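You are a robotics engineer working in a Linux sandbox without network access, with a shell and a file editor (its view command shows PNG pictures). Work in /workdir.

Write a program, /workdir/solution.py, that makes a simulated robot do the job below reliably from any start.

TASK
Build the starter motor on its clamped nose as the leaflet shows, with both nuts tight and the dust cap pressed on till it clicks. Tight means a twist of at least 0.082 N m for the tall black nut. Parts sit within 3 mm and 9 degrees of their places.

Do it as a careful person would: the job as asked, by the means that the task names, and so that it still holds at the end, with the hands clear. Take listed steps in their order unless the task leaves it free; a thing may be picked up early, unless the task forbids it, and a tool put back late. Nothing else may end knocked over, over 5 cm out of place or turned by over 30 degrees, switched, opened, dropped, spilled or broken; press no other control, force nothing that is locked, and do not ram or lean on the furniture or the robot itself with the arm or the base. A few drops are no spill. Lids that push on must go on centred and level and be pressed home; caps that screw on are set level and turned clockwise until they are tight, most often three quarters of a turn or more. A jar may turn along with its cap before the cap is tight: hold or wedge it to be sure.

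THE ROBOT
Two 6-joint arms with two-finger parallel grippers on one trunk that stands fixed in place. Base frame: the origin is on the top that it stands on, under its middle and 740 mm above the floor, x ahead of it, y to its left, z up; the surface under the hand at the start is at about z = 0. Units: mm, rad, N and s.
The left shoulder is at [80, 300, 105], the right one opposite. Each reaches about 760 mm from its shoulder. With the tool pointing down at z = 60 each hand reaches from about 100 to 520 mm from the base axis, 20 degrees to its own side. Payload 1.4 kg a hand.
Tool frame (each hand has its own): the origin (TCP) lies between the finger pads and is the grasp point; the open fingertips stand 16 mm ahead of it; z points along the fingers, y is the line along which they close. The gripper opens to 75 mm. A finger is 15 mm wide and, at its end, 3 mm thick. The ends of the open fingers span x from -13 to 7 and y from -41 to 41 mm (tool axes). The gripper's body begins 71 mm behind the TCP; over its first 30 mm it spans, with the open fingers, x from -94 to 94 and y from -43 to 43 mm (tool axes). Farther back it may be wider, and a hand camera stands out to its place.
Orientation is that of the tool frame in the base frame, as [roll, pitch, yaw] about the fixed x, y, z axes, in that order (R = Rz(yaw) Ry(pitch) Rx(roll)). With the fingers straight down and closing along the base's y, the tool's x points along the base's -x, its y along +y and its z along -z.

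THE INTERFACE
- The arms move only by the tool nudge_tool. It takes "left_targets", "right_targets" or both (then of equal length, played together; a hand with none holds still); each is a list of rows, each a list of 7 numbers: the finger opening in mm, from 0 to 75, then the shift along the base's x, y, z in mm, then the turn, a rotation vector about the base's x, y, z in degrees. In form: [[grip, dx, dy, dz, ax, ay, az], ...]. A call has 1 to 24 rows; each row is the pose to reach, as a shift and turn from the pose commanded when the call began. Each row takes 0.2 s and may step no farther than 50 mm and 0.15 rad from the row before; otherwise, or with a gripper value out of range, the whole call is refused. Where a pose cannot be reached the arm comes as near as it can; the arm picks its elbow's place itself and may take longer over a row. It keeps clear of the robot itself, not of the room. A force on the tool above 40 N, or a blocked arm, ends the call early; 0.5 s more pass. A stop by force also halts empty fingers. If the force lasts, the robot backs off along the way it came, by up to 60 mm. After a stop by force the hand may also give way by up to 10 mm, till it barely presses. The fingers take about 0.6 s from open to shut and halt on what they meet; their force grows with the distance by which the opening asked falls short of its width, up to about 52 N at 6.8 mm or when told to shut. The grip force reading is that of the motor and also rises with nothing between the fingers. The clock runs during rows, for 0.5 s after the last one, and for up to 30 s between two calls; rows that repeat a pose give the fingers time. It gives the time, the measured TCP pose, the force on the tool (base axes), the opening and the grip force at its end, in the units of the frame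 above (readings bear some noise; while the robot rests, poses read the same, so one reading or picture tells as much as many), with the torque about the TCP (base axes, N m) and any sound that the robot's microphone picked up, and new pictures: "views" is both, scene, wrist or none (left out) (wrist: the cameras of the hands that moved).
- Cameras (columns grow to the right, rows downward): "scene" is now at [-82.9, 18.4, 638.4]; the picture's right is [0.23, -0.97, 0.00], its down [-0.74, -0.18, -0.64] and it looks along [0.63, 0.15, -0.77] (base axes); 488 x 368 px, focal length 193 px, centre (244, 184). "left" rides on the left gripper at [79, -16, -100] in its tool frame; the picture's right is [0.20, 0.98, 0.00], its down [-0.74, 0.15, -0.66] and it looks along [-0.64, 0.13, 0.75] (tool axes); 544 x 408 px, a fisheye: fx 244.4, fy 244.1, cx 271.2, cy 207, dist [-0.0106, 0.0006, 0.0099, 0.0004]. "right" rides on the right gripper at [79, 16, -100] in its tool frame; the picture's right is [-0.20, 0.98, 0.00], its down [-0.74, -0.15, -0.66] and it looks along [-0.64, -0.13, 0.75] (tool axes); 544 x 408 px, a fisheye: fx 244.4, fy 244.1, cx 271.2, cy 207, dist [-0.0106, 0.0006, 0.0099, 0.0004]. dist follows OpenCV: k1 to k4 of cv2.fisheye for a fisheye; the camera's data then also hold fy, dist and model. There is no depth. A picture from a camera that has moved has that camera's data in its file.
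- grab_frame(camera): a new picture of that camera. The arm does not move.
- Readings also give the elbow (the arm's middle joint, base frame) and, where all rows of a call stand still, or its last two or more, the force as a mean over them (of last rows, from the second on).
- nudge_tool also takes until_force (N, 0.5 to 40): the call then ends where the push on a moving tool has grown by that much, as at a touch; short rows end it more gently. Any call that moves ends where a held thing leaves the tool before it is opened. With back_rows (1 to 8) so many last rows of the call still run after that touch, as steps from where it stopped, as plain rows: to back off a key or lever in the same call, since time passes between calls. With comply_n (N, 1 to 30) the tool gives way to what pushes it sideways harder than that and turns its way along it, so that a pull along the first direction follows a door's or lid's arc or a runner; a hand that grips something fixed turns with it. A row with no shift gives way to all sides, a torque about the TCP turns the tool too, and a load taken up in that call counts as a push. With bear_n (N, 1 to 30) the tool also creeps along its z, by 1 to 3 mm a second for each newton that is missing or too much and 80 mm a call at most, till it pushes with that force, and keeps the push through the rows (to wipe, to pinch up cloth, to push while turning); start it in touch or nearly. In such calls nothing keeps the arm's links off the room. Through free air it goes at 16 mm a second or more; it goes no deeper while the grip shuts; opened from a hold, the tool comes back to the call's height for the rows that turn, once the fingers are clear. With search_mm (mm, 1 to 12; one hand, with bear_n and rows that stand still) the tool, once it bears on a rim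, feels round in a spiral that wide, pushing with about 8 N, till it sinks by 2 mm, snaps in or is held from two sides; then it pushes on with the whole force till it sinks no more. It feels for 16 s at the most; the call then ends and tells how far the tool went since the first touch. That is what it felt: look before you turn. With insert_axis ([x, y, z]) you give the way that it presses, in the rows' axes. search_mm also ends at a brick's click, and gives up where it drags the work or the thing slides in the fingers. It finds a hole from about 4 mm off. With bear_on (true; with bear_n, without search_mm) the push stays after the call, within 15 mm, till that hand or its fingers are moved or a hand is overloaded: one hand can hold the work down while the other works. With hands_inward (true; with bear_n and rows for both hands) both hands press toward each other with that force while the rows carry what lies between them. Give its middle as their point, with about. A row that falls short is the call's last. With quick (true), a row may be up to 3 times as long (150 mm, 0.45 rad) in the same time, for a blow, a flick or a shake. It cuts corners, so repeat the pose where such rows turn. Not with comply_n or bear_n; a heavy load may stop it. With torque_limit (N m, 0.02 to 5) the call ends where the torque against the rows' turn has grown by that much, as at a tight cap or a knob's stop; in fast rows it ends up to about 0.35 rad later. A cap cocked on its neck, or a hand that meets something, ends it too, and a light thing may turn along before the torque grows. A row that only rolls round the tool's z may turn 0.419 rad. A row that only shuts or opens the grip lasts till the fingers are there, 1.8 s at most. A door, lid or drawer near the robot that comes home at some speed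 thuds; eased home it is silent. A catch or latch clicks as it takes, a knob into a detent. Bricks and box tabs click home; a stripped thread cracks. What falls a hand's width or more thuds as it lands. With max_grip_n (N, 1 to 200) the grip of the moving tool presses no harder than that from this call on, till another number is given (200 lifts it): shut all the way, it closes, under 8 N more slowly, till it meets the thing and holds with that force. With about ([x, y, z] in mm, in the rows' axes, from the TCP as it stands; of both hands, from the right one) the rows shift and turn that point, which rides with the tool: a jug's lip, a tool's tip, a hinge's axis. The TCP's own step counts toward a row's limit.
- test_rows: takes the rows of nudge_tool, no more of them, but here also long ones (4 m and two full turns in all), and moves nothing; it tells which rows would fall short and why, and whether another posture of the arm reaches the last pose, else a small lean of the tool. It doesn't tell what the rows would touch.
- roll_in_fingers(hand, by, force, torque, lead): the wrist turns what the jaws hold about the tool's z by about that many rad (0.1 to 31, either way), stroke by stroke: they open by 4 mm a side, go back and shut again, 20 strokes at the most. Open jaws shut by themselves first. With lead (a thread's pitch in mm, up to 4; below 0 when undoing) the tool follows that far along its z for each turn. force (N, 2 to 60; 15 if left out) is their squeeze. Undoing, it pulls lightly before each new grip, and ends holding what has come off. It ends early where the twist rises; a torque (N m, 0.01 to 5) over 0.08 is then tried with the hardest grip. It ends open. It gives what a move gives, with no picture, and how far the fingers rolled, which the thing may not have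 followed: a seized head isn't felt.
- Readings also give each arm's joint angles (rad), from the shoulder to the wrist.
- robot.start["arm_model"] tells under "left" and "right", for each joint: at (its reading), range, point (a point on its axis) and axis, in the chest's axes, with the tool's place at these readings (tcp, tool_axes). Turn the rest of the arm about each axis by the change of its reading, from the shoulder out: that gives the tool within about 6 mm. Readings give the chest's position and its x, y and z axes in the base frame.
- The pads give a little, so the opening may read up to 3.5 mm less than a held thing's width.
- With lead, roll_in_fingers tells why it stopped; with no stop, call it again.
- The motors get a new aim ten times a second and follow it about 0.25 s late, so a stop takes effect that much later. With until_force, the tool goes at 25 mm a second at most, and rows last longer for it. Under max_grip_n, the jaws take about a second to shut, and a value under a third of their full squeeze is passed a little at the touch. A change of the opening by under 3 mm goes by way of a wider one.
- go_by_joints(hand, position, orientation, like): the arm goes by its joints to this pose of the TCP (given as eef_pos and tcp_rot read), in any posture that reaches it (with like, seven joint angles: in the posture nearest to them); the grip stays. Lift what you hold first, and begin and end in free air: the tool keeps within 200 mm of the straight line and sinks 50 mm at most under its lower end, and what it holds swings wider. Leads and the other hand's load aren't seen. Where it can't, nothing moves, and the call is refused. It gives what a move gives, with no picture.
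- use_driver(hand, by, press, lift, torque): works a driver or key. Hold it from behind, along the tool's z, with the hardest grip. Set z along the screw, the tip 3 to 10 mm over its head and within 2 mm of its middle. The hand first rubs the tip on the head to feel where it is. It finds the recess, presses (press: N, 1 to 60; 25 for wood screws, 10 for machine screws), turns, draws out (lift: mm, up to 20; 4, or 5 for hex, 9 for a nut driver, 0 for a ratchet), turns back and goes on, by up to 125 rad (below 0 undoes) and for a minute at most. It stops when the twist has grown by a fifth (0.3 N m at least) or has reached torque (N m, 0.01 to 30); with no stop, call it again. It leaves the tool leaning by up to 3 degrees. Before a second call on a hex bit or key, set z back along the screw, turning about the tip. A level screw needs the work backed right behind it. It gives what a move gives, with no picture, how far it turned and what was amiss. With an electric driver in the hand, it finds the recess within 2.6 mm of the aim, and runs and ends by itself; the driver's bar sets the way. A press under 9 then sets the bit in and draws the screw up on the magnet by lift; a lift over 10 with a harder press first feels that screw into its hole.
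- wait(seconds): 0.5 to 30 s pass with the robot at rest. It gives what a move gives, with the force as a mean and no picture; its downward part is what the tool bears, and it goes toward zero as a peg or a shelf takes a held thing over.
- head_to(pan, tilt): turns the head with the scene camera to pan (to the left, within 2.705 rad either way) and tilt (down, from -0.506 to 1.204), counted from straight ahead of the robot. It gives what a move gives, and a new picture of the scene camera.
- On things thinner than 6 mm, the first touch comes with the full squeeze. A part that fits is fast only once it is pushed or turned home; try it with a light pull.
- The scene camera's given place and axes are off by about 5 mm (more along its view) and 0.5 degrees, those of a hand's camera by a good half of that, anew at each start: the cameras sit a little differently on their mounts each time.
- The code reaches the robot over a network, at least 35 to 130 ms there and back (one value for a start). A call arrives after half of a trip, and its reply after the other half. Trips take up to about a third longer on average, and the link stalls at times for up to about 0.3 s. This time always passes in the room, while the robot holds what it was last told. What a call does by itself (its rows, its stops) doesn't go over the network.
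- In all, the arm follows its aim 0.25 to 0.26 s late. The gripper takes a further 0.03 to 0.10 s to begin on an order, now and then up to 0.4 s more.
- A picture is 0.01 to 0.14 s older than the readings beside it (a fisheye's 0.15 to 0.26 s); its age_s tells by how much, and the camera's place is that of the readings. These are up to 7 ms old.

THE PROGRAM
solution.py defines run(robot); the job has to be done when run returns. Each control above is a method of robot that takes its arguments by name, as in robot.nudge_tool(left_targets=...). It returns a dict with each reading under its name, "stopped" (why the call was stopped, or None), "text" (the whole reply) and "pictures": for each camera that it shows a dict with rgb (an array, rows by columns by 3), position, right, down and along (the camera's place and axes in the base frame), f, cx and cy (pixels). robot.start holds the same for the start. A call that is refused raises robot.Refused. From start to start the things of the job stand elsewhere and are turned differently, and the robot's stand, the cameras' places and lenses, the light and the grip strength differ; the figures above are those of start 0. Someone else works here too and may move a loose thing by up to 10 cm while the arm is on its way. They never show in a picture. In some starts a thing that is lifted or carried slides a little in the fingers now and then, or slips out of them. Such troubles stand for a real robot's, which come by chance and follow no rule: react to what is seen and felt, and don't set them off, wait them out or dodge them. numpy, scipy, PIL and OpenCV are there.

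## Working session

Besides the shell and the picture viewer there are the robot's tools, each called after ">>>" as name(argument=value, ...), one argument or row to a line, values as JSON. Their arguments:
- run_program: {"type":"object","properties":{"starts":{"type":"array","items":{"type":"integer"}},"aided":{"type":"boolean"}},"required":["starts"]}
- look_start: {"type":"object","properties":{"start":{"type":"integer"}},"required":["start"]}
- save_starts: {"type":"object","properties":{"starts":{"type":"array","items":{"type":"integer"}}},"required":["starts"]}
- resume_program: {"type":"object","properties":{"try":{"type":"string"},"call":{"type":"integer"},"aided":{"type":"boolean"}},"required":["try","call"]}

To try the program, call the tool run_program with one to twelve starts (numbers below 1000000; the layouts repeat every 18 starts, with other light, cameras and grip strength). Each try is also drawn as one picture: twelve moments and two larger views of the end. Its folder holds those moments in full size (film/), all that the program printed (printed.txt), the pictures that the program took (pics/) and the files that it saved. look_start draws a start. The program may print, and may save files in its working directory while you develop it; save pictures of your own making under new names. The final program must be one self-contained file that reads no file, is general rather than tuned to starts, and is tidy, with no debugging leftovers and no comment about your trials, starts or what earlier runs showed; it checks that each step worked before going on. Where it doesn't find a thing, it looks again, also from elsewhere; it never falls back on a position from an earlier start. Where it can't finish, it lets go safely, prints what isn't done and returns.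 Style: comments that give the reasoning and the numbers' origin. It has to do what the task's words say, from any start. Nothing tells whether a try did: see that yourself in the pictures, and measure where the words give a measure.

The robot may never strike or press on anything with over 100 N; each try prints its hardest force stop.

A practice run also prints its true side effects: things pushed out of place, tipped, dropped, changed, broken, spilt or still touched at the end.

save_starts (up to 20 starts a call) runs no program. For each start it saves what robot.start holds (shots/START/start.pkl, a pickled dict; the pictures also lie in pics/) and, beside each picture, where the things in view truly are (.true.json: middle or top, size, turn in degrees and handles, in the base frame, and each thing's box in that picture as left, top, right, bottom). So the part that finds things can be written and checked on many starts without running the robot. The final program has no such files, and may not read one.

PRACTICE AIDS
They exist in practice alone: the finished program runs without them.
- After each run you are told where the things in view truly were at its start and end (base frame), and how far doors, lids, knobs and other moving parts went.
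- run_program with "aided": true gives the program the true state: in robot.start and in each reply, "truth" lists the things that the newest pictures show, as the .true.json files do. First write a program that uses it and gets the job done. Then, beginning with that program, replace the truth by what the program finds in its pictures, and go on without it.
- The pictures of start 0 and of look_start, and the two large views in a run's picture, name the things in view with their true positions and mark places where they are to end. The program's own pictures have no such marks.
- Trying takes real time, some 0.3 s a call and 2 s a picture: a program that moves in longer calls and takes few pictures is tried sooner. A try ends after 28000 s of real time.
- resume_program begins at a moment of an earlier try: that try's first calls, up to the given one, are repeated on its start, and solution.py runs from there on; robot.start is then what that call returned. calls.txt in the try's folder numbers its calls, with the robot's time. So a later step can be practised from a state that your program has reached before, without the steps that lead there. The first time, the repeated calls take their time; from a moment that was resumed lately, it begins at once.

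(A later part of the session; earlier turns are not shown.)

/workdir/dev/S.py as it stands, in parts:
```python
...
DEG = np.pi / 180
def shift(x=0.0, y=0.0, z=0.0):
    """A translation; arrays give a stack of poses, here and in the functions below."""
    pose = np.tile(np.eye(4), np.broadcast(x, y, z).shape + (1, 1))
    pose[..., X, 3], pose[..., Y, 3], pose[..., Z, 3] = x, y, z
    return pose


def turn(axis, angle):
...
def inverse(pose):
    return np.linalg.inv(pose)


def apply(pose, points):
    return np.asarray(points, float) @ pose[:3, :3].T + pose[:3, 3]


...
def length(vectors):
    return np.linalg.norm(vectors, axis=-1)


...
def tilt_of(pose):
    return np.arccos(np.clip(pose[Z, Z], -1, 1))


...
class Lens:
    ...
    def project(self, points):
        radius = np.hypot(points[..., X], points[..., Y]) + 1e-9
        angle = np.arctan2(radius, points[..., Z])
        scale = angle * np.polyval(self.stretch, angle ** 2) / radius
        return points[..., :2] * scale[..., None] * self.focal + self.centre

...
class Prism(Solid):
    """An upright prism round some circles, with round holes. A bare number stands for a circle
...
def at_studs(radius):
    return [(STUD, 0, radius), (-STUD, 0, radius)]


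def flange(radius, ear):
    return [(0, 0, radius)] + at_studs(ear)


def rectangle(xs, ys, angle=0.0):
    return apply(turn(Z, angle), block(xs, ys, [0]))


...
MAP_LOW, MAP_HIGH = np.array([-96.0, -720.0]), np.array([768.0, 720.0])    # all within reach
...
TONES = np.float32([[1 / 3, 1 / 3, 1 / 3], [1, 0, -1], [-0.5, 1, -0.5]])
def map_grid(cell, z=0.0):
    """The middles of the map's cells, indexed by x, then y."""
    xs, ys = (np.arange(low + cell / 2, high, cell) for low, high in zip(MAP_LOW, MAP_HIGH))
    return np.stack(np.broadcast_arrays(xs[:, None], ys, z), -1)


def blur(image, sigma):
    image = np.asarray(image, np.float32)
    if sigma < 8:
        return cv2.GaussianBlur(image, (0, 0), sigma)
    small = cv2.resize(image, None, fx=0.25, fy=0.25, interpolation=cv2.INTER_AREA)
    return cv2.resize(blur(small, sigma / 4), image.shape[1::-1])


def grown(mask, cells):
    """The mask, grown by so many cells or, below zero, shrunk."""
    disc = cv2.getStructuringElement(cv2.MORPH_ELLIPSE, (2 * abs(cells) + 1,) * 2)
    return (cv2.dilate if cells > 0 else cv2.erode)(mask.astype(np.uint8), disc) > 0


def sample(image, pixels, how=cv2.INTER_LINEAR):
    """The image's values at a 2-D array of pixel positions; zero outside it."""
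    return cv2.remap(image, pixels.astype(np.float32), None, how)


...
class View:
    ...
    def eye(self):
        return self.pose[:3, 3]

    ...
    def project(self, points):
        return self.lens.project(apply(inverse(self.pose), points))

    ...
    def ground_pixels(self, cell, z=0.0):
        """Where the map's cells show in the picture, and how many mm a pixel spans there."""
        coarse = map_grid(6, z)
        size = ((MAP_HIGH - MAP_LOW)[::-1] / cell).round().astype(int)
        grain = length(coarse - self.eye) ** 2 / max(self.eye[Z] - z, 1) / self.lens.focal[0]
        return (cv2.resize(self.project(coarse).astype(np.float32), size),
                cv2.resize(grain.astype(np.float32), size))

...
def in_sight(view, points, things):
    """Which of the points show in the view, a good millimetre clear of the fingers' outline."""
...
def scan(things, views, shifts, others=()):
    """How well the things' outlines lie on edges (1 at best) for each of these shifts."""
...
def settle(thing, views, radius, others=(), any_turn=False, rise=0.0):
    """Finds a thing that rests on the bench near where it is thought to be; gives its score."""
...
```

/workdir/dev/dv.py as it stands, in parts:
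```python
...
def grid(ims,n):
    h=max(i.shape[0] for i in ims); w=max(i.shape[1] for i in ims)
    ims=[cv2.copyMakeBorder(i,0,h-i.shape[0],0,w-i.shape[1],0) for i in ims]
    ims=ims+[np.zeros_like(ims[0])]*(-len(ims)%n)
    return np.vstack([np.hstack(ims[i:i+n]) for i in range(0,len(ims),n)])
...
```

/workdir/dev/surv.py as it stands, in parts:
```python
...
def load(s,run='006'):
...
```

View /workdir/tmp/a.png

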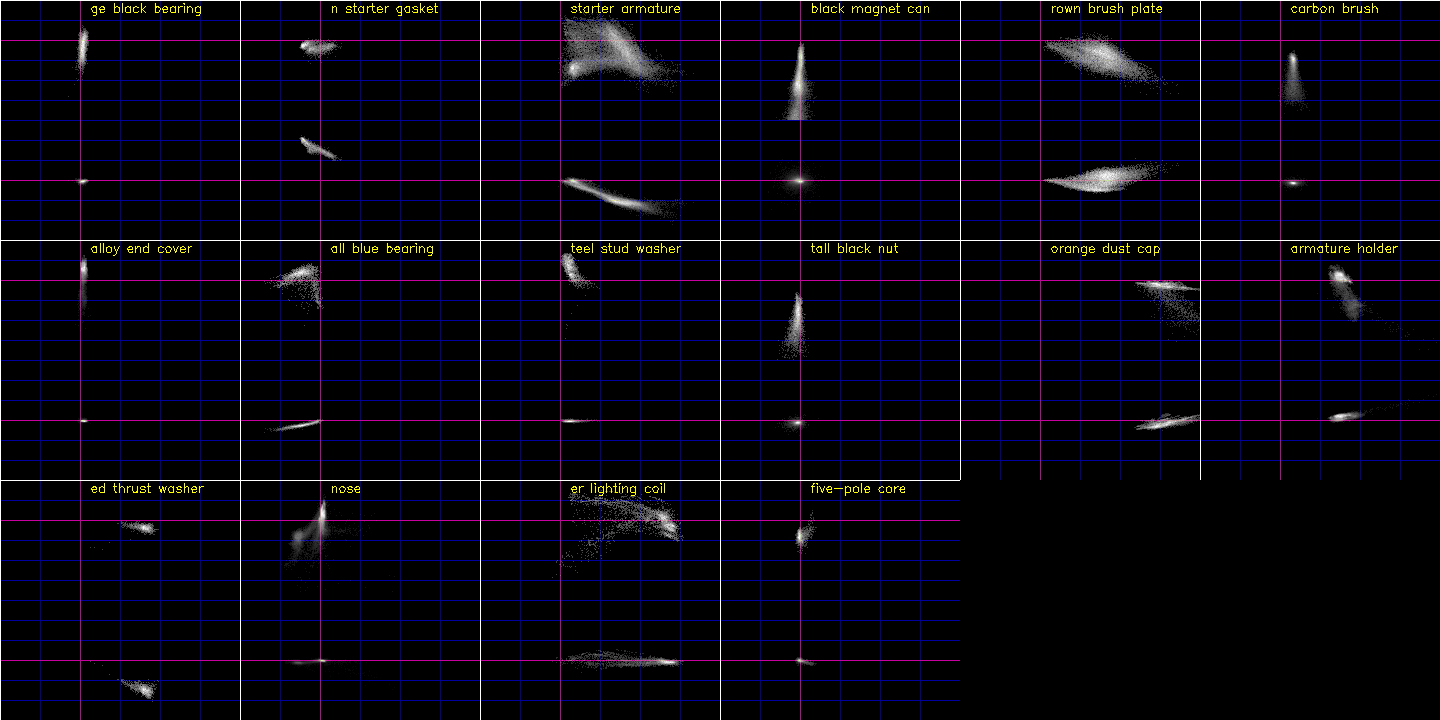

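```bash
cd /workdir/dev && cat > src/c_parts.py <<'EOF'
# ---------------------------------------------------------------------------------------------
# The parts. Sizes and colours were measured in close pictures. Each stands on z = 0 the way up
# that it goes in.
# ---------------------------------------------------------------------------------------------
class Kind:
    """What a part looks like.

    paint:    the ranges of lightness, warmth and greenness (see TONES) of its telling colour
    share:    how much of the part shows that colour, at the least
    level:    the height at which the colour lies, if not half way up
    symmetry: how often it repeats round its axis; 0 if it is round
    rack:     what it is laid out on, and how high"""

    def __init__(self, name, prisms, paint=None, share=0.5, level=None, symmetry=0, rack=None):
        self.name, self.prisms, self.share, self.symmetry, self.rack = name, prisms, share, symmetry, rack
        self.paint = paint
        corners = np.vstack([prism.corners for prism in prisms])
        self.hull = corners[ConvexHull(corners).vertices]
        self.height = corners[:, Z].max()
        self.radius = length(corners[:, :2]).max()
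        self.middle = np.array([0, 0, self.height / 2])
        self.mark = self.middle if level is None else np.array([0, 0, level])
        self.size = length(corners - self.middle).max()
        self.skin = np.vstack([prism.skin() for prism in prisms])

    def painted(self, tones):
        low, high = np.transpose(self.paint)
        return cv2.inRange(np.float32(tones), low, high) > 0

    def rests(self):
        """The ways that it can rest on the bench, with its colour over the origin; usual ones first."""
        poses = [shift(z=self.rack[1])] if self.rack else []
        poses.append(np.eye(4))
        if self.height > 1.5 * self.radius and self is not NOSE:
            for roll in [0] + [np.pi / 2] * (self.symmetry == 2):
                lying = turn(Y, np.pi / 2) @ turn(Z, roll) @ shift(*-self.mark)
                poses.append(shift(z=-apply(lying, self.hull)[:, Z].min()) @ lying)
        return poses


BRUSH_ANGLES = np.array([45, 135, 225, 315]) * DEG
BRUSH_HOLDER = [((12.2, 24.5), (4.45, 5.75)), ((12.2, 24.5), (-5.75, -4.45)), ((23.2, 24.5), (-4.45, 4.45))]
HEXAGON = [(6.9 * np.sin(angle), 6.9 * np.cos(angle), 0) for angle in np.arange(6) * 60 * DEG]

PEG = Kind("peg", [Prism(5.5, 0, 14), Prism(2.5, 14, 17)])
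GASKET_REST = Kind("gasket rest", [Prism(rectangle((-46, 46), (-20, 20)), 0, 11)])
HOLDER = Kind("armature holder", [Prism(rectangle((-30, 30), (-30, 30)), 0, 32, [5.1])],
              [(-0.25, 0.4), (0.5, 0.9), (0, 0.1)], share=0.4, level=32, symmetry=4)
NOSE = Kind("nose", [Prism(rectangle((-62, 62), (-45, 45)), 0, 6), Prism(30, 6, 22),
                     Prism(24, 22, 48, [5.1], show_foot=False), Prism(flange(28.6, 8.3), 44, 50, [14]),
                     Prism(19.2, 50, 53, [14]), Prism(15, 48, 53, [13.2], show_rim=False),
                     *(Prism([stud], 50, 144) for stud in at_studs(2.75))],
            [(-1.3, -0.1), (-0.45, -0.15), (-0.06, 0.01)], share=0.25, level=6, symmetry=2)
LARGE_BEARING = Kind("large black bearing", [Prism(13, 0, 10, [5.4], [7.2, 10.7], 0.3)],
                     [(-1.6, -0.2), (-0.03, 0.08), (-0.04, 0.01)], share=0.3, level=9)
GASKET = Kind("green starter gasket", [Prism(flange(28.1, 7.6), 0, 2, [20.6, *at_studs(3.4)])],
              [(-1, 0.5), (-0.3, 0.4), (0.15, 0.7)], symmetry=2, rack=(GASKET_REST, 11))
ARMATURE = Kind("starter armature", [Prism(4.7, 0, 28), Prism(14, 28, 71, show_rim=False),
                                     Prism(18.7, 35.4, 58.7), Prism(9.9, 72, 86, show_foot=False),
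                                     Prism(3.75, 87, 107, show_foot=False)],
                [(-1.3, 0.6), (0.3, 1.4), (-0.35, -0.1)], share=0.3, level=66)
CAN = Kind("black magnet can", [Prism(27, 0, 50, [20.3])], [(-4, -0.6), (-0.15, 0.1), (-0.08, 0.08)])
PLATE = Kind("brown brush plate", [Prism(flange(28.6, 7.7), 0, 3, [11, *at_studs(3.3)]),
                                   *(Prism(rectangle(*wall, angle), 3, 9)
                                     for angle in BRUSH_ANGLES for wall in BRUSH_HOLDER)],
             [(-1.2, 0.1), (0.4, 1.1), (-0.12, 0.15)], symmetry=2)
BRUSH = Kind("carbon brush", [Prism(rectangle((-5.9, 5.9), (-3.9, 3.9)), 0, 14.8)],
             [(-1.9, -0.3), (0.075, 0.26), (-0.08, 0)], symmetry=2)
RED_WASHER = Kind("red thrust washer", [Prism(8.9, 0, 2, [4.25])],
                  [(-0.9, 0.3), (0.35, 1), (-0.5, -0.17)], rack=(PEG, 14))
COVER = Kind("alloy end cover", [Prism(28.5, 0, 19, [4.7]), Prism(flange(28.5, 9), 19, 23, [4.7, *at_studs(3.3)]),
                                 Prism(13.5, 23, 26.5, [11.6])],
             [(0.08, 0.9), (0, 0.11), (-0.03, 0.01)], share=0.35, level=23, symmetry=2)
SMALL_BEARING = Kind("small blue bearing", [Prism(11, 0, 9, [4.3], [6.2, 8.65], 0.3)],
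                     [(-0.6, 0.5), (-0.9, -0.1), (-0.16, -0.03)], share=0.3, level=9)
WASHER = Kind("steel stud washer", [Prism(8.35, 0, 2, [3.5])],
              [(0.1, 1), (0, 0.25), (-0.03, 0.02)], share=0.4, rack=(PEG, 14))
NUT = Kind("tall black nut", [Prism(HEXAGON, 0, 11, [3.15])],
           [(-3, -0.5), (-0.16, 0.06), (-0.07, 0.04)], symmetry=6)
CAP = Kind("orange dust cap", [Prism(16.4, 0, 13.5)], [(-1.6, 0.3), (0.95, 2.6), (-0.14, 0.25)])


class Thing:
    def __init__(self, kind, pose):
        self.kind, self.pose = kind, pose

    @property
    def middle(self):
        return apply(self.pose, self.kind.middle)

    @property
    def skin(self):
        return apply(self.pose, self.kind.skin)

    def distance(self, points):
        points = apply(inverse(self.pose), points)
        return np.min([prism.distance(points) for prism in self.kind.prisms], 0)


EOF
cat > src/f_find.py <<'EOF'
# ---------------------------------------------------------------------------------------------
# Finding the parts, and whatever else stands on the bench
# ---------------------------------------------------------------------------------------------
FOUND = 0.25        # a part's likeness is 0.35 to 0.75, that of other things mostly under 0.2


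def footprints(things, cell, margin):
    mask = np.zeros(map_grid(cell).shape[:2], np.uint8)
    for thing in things:
        cells = (apply(thing.pose, thing.kind.hull)[:, :2] - MAP_LOW) / cell
        cv2.fillConvexPoly(mask, cv2.convexHull(cells[:, ::-1].astype(np.int32)), 1)
    return grown(mask, int(np.ceil(margin / cell)))


def support(spot, things):
    """The height of what a part at this spot rests on: the nose's foot, the holder or the bench."""
    tops = [thing.kind.prisms[0].top for thing in things
            if thing.kind in (NOSE, HOLDER) and thing.distance([*spot[:2], 1]) < 0]
    return max(tops, default=0)


def paint_share(thing, views, others):
    inner = thing.middle + 0.7 * (thing.skin[::1 + len(thing.kind.skin) // 150] - thing.middle)
    shown = [thing.kind.painted(sample(np.float32(view.tones), view.project(inner)[None]))
             [0, in_sight(view, inner, others)] for view in views]
    shown = np.concatenate(shown)
    return shown.sum() / (len(shown) + 1)


def likeness(thing, views, radius, others, any_turn=False):
    """Settles the thing on the pictures and tells how well outline and colour agree with them."""
    outline_score = settle(thing, views, radius, others, any_turn)
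    return outline_score * min(1, paint_share(thing, views, others) / thing.kind.share) ** 2


def colour_spots(kind, views, z, allowed):
    """Where the views agree on a patch of the part's colour and size at this height, best first."""
    cell = 2 if kind.radius < 15 else 6
    votes, weights = 0, 0.05
    for view in views:
        pixels, grain = view.ground_pixels(cell, z)
        weight = sample(view.clear, pixels, cv2.INTER_NEAREST) / grain ** 2
        votes = votes + weight * sample(np.float32(kind.painted(view.tones)), pixels)
        weights = weights + weight
    radius = min(kind.radius, 50) / cell
    patch = (blur(votes / weights, 0.6 * radius) - blur(votes / weights, 1.3 * radius)) * allowed
    peaks = np.argwhere((patch == cv2.dilate(patch, np.ones((2 * int(radius) + 1,) * 2)))
                        & (patch > 0.12 * kind.share))
    return MAP_LOW + (peaks[np.argsort(-patch[tuple(peaks.T)])] + 0.5) * cell


def find(kind, count, views, known, near=(0, 0), within=np.inf):
    """Up to so many parts of a kind that aren't among the known things, the likeliest first."""
    cell = 2 if kind.radius < 15 else 6
    taken = footprints([thing for thing in known if thing.kind.paint and thing.kind not in (NOSE, HOLDER)], cell, 2)
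    allowed = ~taken & (length(map_grid(cell)[..., :2] - near[:2]) < within)
    trials = []
    for rest in kind.rests():
        for spot in colour_spots(kind, views, apply(rest, kind.mark)[Z], allowed)[:count + 4]:
            thing = Thing(kind, shift(*spot, support(spot, known)) @ rest)
            others = [other for other in known if length(other.middle - thing.middle) < 3 * other.kind.size]
            probes = thing.skin[::1 + len(kind.skin) // 12]
            nearest = sorted(views, key=lambda view: length(view.eye - thing.middle))
            clear = list(itertools.islice((view for view in nearest
                                           if in_sight(view, probes, others).mean() > 0.7), 4))
            if clear:
                trials.append((likeness(thing, clear, 2 + kind.size / 6, others, any_turn=True), thing))
        if sum(score > 1.5 * FOUND for score, _ in trials) >= count:
            break
    found = []
    for score, thing in sorted(trials, key=lambda trial: -trial[0]):
        if score > FOUND and all(other.distance(thing.middle) > 0 for other in found + known if other.kind.paint):
            found.append(thing)
    return found[:count]


def clutter(views, known):
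    """Points on whatever else stands on the bench, such as the leaflets and the other kit.

    Space is free where views see the bench through it. The wooden racks are low, so above them
    wood counts as bench. Beyond the bench's edge nothing stands."""
    cell = 6
    low = [np.float32(view.bench) for view in views]
    high = [np.float32(view.bench | grown(HOLDER.painted(view.tones), 2)) for view in views]
    points, filled = [], None
    for z in (0, 5, 10, 20, *range(30, 300, 15)):
        free, seen = 0, 0.3
        for view, bench in zip(views, low if z < 10 else high):
            pixels, grain = view.ground_pixels(cell, z)
            free = free + sample(bench, pixels) / grain
            seen = seen + sample(view.clear, pixels, cv2.INTER_NEAREST) / grain
        if filled is None:
            top = np.zeros(free.shape, np.uint8)
            cv2.fillConvexPoly(top, cv2.convexHull(np.argwhere(grown(free > 0.5 * seen, -2))[:, ::-1]), 1)
            filled = grown(top, -1) & ~footprints(known, cell, 5)
        filled &= free < 0.12 * seen
        points.append(map_grid(cell, z)[filled & ~grown(filled, -1)])
    return np.vstack(points[1:])


EOF
cat > t.py <<'EOF'
from dv import *
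ORDER=[(HOLDER,1),(CAN,1),(ARMATURE,1),(GASKET,1),(PLATE,1),(COVER,1),(CAP,1),(RED_WASHER,1),(SMALL_BEARING,1),(BRUSH,4),(NUT,2),(LARGE_BEARING,1),(WASHER,2)]
LK=S.likeness; rec=[]
def lk(t,*a,**k):
    s=LK(t,*a,**k); rec.append((s,t)); return s
S.likeness=lk
for s in map(int,sys.argv[1:]):
    M,V,tr=pickle.load(open(f'../tmp/S{s}.pkl','rb')); A,T=pickle.load(open(f'../tmp/G{s}.pkl','rb')); t0=time.time(); rec.clear()
    known=find(NOSE,1,V,[])
    for k,n in ORDER: known+=find(k,n,V,known,known[0].middle,560)
    T=[(t['name'],apply(A,t['centre'])) for t in tr]+[('nose',T[-1][1][:3,3])]
    true=lambda t:any(n==t.kind.name and length((c-t.middle)[:2])<4 for n,c in T)
    t1=time.time(); P=clutter(V,known)
    print(s,len(known),round(t1-t0),round(time.time()-t1),len(P),*[k.name.split()[0][:3]+'%d/%d'%(100*min([c for c,t in rec if t.kind is k and t in known],default=0),100*max([c for c,t in rec if t.kind is k and not true(t)],default=0)) for k in [NOSE]+[k for k,_ in ORDER]],[(t.kind.name,t.middle.round(),tilt_of(t.pose).round(1)) for t in known if not true(t) or tilt_of(t.pose)>.1])
    im=np.zeros((432,720,3),np.uint8)
    for Q,c in ((P,(1,1,1)),(np.vstack([t.skin for t in known]),(0,1,0))):
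        for p in Q[np.argsort(Q[:,2])]: cv2.circle(im,tuple(((MAP_HIGH-p[:2])/2).astype(int)[::-1].tolist()),1,(np.array(c)*min(255,50+2*p[2])).tolist(),-1)
    cv2.imwrite(f'../tmp/m{s}.png',im)
EOF
export OMP_NUM_THREADS=1; python t.py 0 1 2 3 4 5 > ../tmp/o1 2>&1 & sleep 2; python t.py 6 7 8 9 10 11; wait; cat ../tmp/o1; python -c "
from dv import *
cv2.imwrite('../tmp/a.png',grid([cv2.imread(f'../tmp/m{s}.png') for s in (1,7,8,9)],2))"
```

```text
Traceback (most recent call last):
  File "/workdir/dev/t.py", line 10, in <module>
    for k,n in ORDER: known+=find(k,n,V,known,known[0].middle,560)
                                              ~~~~~^^^
IndexError: list index out of rangeTraceback (most recent call last):
  File "/workdir/dev/t.py", line 10, in <module>
    for k,n in ORDER: known+=find(k,n,V,known,known[0].middle,560)
                                              ~~~~~^^^
IndexError: list index out of range
[ WARN:0@0.248] global loadsave.cpp:275 findDecoder imread_('../tmp/m1.png'): can't open/read file: check file path/integrity
[ WARN:0@0.248] global loadsave.cpp:275 findDecoder imread_('../tmp/m7.png'): can't open/read file: check file path/integrity
[ WARN:0@0.248] global loadsave.cpp:275 findDecoder imread_('../tmp/m8.png'): can't open/read file: check file path/integrity
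[ WARN:0@0.248] global loadsave.cpp:275 findDecoder imread_('../tmp/m9.png'): can't open/read file: check file path/integrity
Traceback (most recent call last):
  File "<string>", line 3, in <module>
    cv2.imwrite('../tmp/a.png',grid([cv2.imread(f'../tmp/m{s}.png') for s in (1,7,8,9)],2))
                               ~~~~^^^^^^^^^^^^^^^^^^^^^^^^^^^^^^^^^^^^^^^^^^^^^^^^^^^^^^^
  File "/workdir/dev/dv.py", line 4, in grid
    h=max(i.shape[0] for i in ims); w=max(i.shape[1] for i in ims)
  File "/workdir/dev/dv.py", line 4, in <genexpr>
    h=max(i.shape[0] for i in ims); w=max(i.shape[1] for i in ims)
          ^^^^^^^
AttributeError: 'NoneType' object has no attribute 'shape'
```

View /workdir/tmp/a.png

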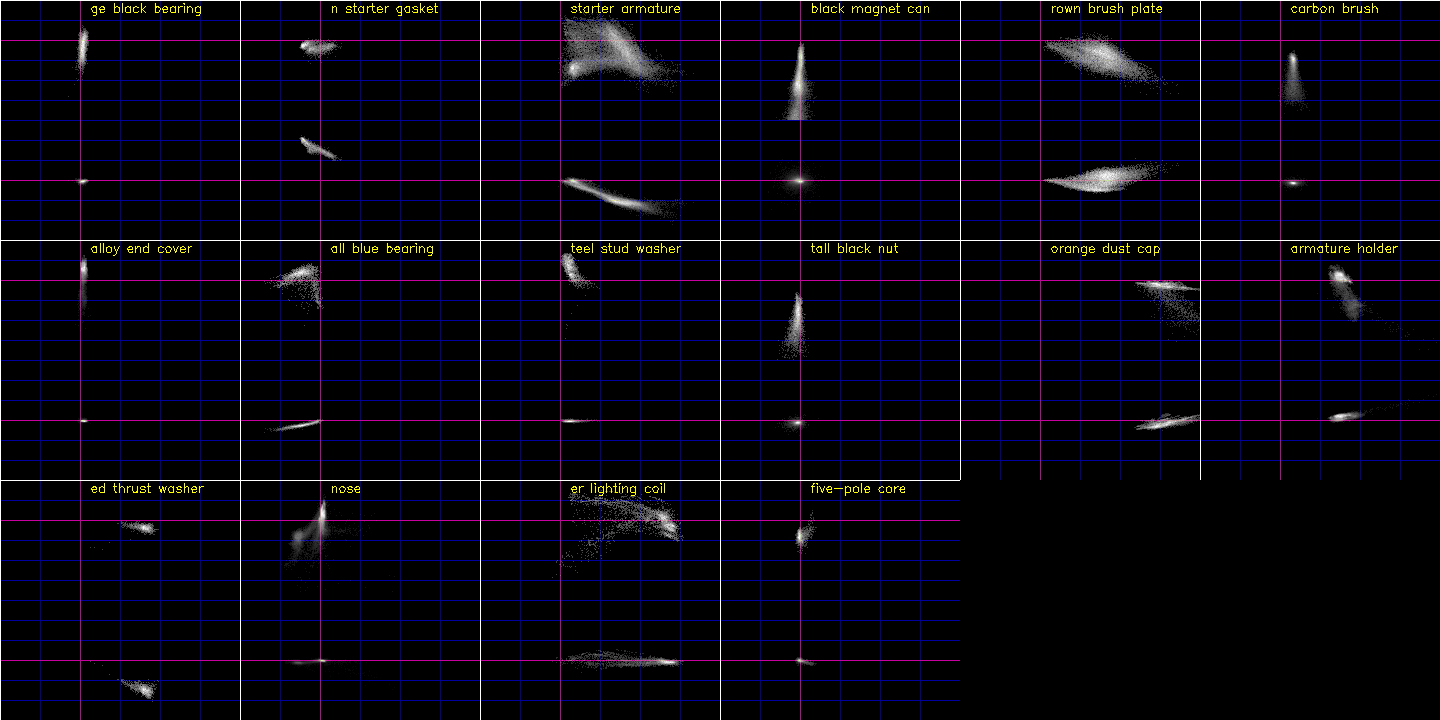

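```bash
cd /workdir/dev && rm ../tmp/a.png; cat > ed.py <<'EOF'
import glob
def sub(old,new,count=1):
    hits=[f for f in glob.glob('/workdir/dev/src/*.py')+['/workdir/dev/wrap.py'] if glob.glob(f) and old in open(f).read()]
    assert len(hits)==1,(hits,old); s=open(hits[0]).read(); assert count==0 or s.count(old)==count,(s.count(old),old)
    open(hits[0],'w').write(s.replace(old,new))
def between(a,b,new):
    hits=[f for f in glob.glob('/workdir/dev/src/*.py') if a in open(f).read()]; assert len(hits)==1,(hits,a); s=open(hits[0]).read(); assert s.count(a)==1,a
    i=s.index(a); j=s.index(b,i+len(a)) if b else len(s); open(hits[0],'w').write(s[:i]+new+s[j:])
EOF
python - <<'EOF'
from ed import *
between('    radius = min(kind.radius, 50) / cell','    return MAP_LOW + (peaks','''    radius = np.sqrt(ConvexHull(kind.hull[:, :2]).volume / np.pi) / cell
    line = np.arange(-int(1.6 * radius), int(1.6 * radius) + 1)
    out = np.hypot(line, line[:, None]) / radius
    inside, around = out <= 1, (out > 1.15) & (out < 1.6)
    patch = cv2.filter2D(votes / weights, -1, inside / inside.sum() - around / around.sum()) * allowed
    peaks = np.argwhere((patch == cv2.dilate(patch, np.uint8(inside))) & (patch > 0.25 * kind.share))
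''')
sub('''    inner = thing.middle + 0.7 * (thing.skin[::1 + len(thing.kind.skin) // 150] - thing.middle)
    shown = [thing.kind.painted''','''    kind = thing.kind
    inner = apply(thing.pose, 0.75 * kind.skin[::1 + len(kind.skin) // 150] + 0.25 * kind.mark)
    shown = [kind.painted''')
EOF
export OMP_NUM_THREADS=1; python t.py 0 1 2 3 4 5 > ../tmp/o1 2>&1 & sleep 2; python t.py 6 7 8 9 10 11; wait; cat ../tmp/o1; python -c "
from dv import *
cv2.imwrite('../tmp/a.png',grid([cv2.imread(f'../tmp/m{s}.png') for s in (1,7,8,9)],2))"
```

```text
Traceback (most recent call last):
  File "/workdir/dev/t.py", line 10, in <module>
    for k,n in ORDER: known+=find(k,n,V,known,known[0].middle,560)
                                              ~~~~~^^^
IndexError: list index out of rangeTraceback (most recent call last):
  File "/workdir/dev/t.py", line 10, in <module>
    for k,n in ORDER: known+=find(k,n,V,known,known[0].middle,560)
                                              ~~~~~^^^
IndexError: list index out of range
[ WARN:0@0.258] global loadsave.cpp:275 findDecoder imread_('../tmp/m1.png'): can't open/read file: check file path/integrity
[ WARN:0@0.258] global loadsave.cpp:275 findDecoder imread_('../tmp/m7.png'): can't open/read file: check file path/integrity
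[ WARN:0@0.258] global loadsave.cpp:275 findDecoder imread_('../tmp/m8.png'): can't open/read file: check file path/integrity
[ WARN:0@0.258] global loadsave.cpp:275 findDecoder imread_('../tmp/m9.png'): can't open/read file: check file path/integrity
Traceback (most recent call last):
  File "<string>", line 3, in <module>
    cv2.imwrite('../tmp/a.png',grid([cv2.imread(f'../tmp/m{s}.png') for s in (1,7,8,9)],2))
                               ~~~~^^^^^^^^^^^^^^^^^^^^^^^^^^^^^^^^^^^^^^^^^^^^^^^^^^^^^^^
  File "/workdir/dev/dv.py", line 4, in grid
    h=max(i.shape[0] for i in ims); w=max(i.shape[1] for i in ims)
  File "/workdir/dev/dv.py", line 4, in <genexpr>
    h=max(i.shape[0] for i in ims); w=max(i.shape[1] for i in ims)
          ^^^^^^^
AttributeError: 'NoneType' object has no attribute 'shape'
```

View /workdir/tmp/a.png

```text
The path /workdir/tmp/a.png does not exist. Please provide a valid path.
```

```bash
cd /workdir/dev && export OMP_NUM_THREADS=1; python - <<'EOF'
from dv import *
s=0
M,V,tr=pickle.load(open(f'../tmp/S{s}.pkl','rb')); A,T=pickle.load(open(f'../tmp/G{s}.pkl','rb'))
print(colour_spots(NOSE,V,6,1),T[-1][1][:3,3])
t=Thing(NOSE,T[-1][1]); print([in_sight(v,t.skin[::100],[]).mean().round(1) for v in V],paint_share(t,V[6:11],[]),[NOSE.painted(v.tones).sum() for v in V[6:11]])
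EOF
```

```text
[[ 357.   33.]
 [ 357. -591.]
 [ 567.  -45.]] [360.15  31.09   0.  ]
[np.float64(0.1), np.float64(0.0), np.float64(0.6), np.float64(0.0), np.float64(1.0), np.float64(1.0), np.float64(0.0), np.float64(1.0), np.float64(1.0), np.float64(0.8), np.float64(0.2), np.float64(1.0), np.float64(0.7), np.float64(0.3), np.float64(0.0), np.float64(0.6), np.float64(0.0), np.float64(0.9), np.float64(1.0), np.float64(0.0), np.float64(0.8), np.float64(0.9), np.float64(0.3), np.float64(0.1), np.float64(1.0), np.float64(0.8), np.float64(0.4), np.float64(0.0)] 0.19809069212410502 [np.int64(10), np.int64(3146), np.int64(2861), np.int64(2610), np.int64(1340)]
```

```bash
cd /workdir/dev && export OMP_NUM_THREADS=1; python - <<'EOF'
from dv import *
import collections
R=collections.defaultdict(list)
for s in range(12):
    M,V,tr=pickle.load(open(f'../tmp/S{s}.pkl','rb')); A,T=pickle.load(open(f'../tmp/G{s}.pkl','rb')); T=[Thing(BY[n],p) for n,p in T]
    for t in T:
        O=[o for o in T if o is not t and length(o.middle-t.middle)<3*o.kind.size]; nearest = sorted(V, key=lambda view: length(view.eye - t.middle))
        clear = list(itertools.islice((view for view in nearest if in_sight(view, t.skin[::1+len(t.skin)//12], O).mean() > 0.7), 4))
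        R[t.kind.name].append([paint_share(t,clear,O),scan([t],clear,np.zeros((1,3)),O)[0]])
for k,r in R.items(): print(k,BY[k].share,np.min(r,0),np.median(r,0))
EOF
```

```text
large black bearing 0.3 [0.18 0.38] [0.51 0.48]
green starter gasket 0.5 [0.99 0.54] [0.99 0.62]
starter armature 0.3 [0.66 0.38] [0.77 0.41]
black magnet can 0.5 [0.71 0.53] [0.76 0.63]
brown brush plate 0.5 [0.77 0.5 ] [0.88 0.58]
carbon brush 0.5 [0.45 0.35] [0.82 0.47]
alloy end cover 0.35 [0.87 0.4 ] [0.93 0.43]
small blue bearing 0.3 [0.6  0.18] [0.74 0.32]
steel stud washer 0.4 [0.44 0.64] [0.94 0.71]
tall black nut 0.5 [0.48 0.4 ] [0.89 0.45]
orange dust cap 0.5 [1.   0.71] [1.   0.73]
armature holder 0.4 [0.71 0.58] [0.8  0.64]
red thrust washer 0.5 [0.98 0.38] [0.98 0.47]
nose 0.25 [0.12 0.45] [0.15 0.49]
```

```bash
cd /workdir/dev && python - <<'EOF'
from ed import *
sub('share=0.25, level=6','share=0.1, level=6'); sub('(-0.04, 0.01)], share=0.3','(-0.04, 0.01)], share=0.2'); sub('share=0.3, level=66','share=0.5, level=66')
sub('share=0.35, level=23','level=23'); sub('(-0.16, -0.03)], share=0.3','(-0.16, -0.03)], share=0.5'); sub('share=0.4, level=32','level=32'); sub('share=0.5, level=None','share=0.65, level=None')
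sub('(-0.08, 0)], symmetry','(-0.08, 0)], share=0.45, symmetry'); sub('(-0.07, 0.04)], symmetry','(-0.07, 0.04)], share=0.45, symmetry'); sub('share=0.4, rack','share=0.45, rack')
sub('FOUND = 0.25 ','FOUND = 0.2 ')
EOF
export OMP_NUM_THREADS=1; python t.py 0 1 2 3 4 5 > ../tmp/o1 2>&1 & sleep 2; python t.py 6 7 8 9 10 11; wait; cat ../tmp/o1; python -c "
from dv import *
cv2.imwrite('../tmp/a.png',grid([cv2.imread(f'../tmp/m{s}.png') for s in (1,7,8,9)],2))" 2>&1 | tail -1
```

```text
6 18 31 2 15696 nos46/7 arm58/58 bla64/11 sta44/0 gre61/0 bro58/7 all44/6 ora70/6 red45/0 sma34/4 car43/9 tal40/5 lar0/19 ste67/13 [('armature holder', array([377., 179.,  16.]), np.float64(0.0))]
7 18 30 2 16175 nos50/9 arm63/0 bla59/8 sta42/0 gre63/0 bro54/6 all42/4 ora73/6 red54/0 sma0/3 car45/6 tal40/10 lar20/20 ste73/13 [('large black bearing', array([ 449., -411.,    5.]), np.float64(0.0))]
8 19 68 2 20719 nos48/6 arm63/0 bla56/8 sta41/0 gre53/1 bro58/24 all41/0 ora73/3 red44/0 sma30/3 car45/6 tal40/18 lar46/26 ste64/14 []
9 18 36 2 16612 nos44/8 arm56/56 bla62/10 sta0/1 gre60/0 bro56/11 all46/2 ora73/7 red41/3 sma31/4 car41/6 tal46/9 lar22/22 ste73/12 [('armature holder', array([371., 185.,  16.]), np.float64(0.0)), ('large black bearing', array([ 430., -424.,    5.]), np.float64(0.0))]
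10 18 27 2 16629 nos47/7 arm63/0 bla56/10 sta39/1 gre58/0 bro65/5 all40/2 ora73/3 red39/0 sma25/0 car43/3 tal42/8 lar0/23 ste71/13 []
11 19 25 2 16623 nos49/8 arm59/59 bla66/11 sta45/0 gre62/1 bro60/8 all42/0 ora76/3 red50/0 sma35/3 car37/7 tal43/5 lar20/20 ste68/14 [('armature holder', array([377., 188.,  16.]), np.float64(0.0)), ('large black bearing', array([ 435., -422.,    5.]), np.float64(0.0))]
0 19 30 2 14049 nos50/12 arm65/0 bla64/9 sta41/0 gre63/0 bro66/5 all47/5 ora77/5 red47/0 sma31/2 car38/3 tal42/15 lar35/23 ste75/14 []
1 19 36 2 15452 nos47/10 arm60/60 bla52/8 sta40/1 gre58/0 bro57/7 all42/9 ora73/2 red49/0 sma42/3 car45/1 tal41/8 lar57/20 ste69/6 [('armature holder', array([277., 180.,  16.]), np.float64(0.0))]
2 19 40 2 18586 nos51/10 arm58/0 bla66/7 sta42/0 gre63/0 bro56/8 all41/0 ora71/4 red50/0 sma27/1 car41/4 tal44/5 lar21/21 ste68/15 [('large black bearing', array([ 452., -306.,    5.]), np.float64(0.0))]
3 19 31 2 15668 nos50/8 arm65/0 bla63/9 sta38/0 gre62/1 bro64/9 all41/2 ora75/6 red44/0 sma21/5 car46/3 tal44/6 lar21/21 ste71/14 [('large black bearing', array([ 432., -429.,    5.]), np.float64(0.0))]
4 19 30 2 16338 nos46/5 arm60/0 bla62/10 sta40/0 gre65/0 bro59/7 all39/0 ora72/9 red46/0 sma36/1 car44/7 tal44/8 lar50/22 ste75/14 []
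5 19 21 2 16148 nos47/9 arm63/0 bla64/9 sta40/0 gre61/0 bro65/7 all41/0 ora71/3 red47/0 sma28/13 car35/8 tal40/24 lar22/22 ste67/12 [('large black bearing', array([ 428., -438.,    5.]), np.float64(0.0))]
```

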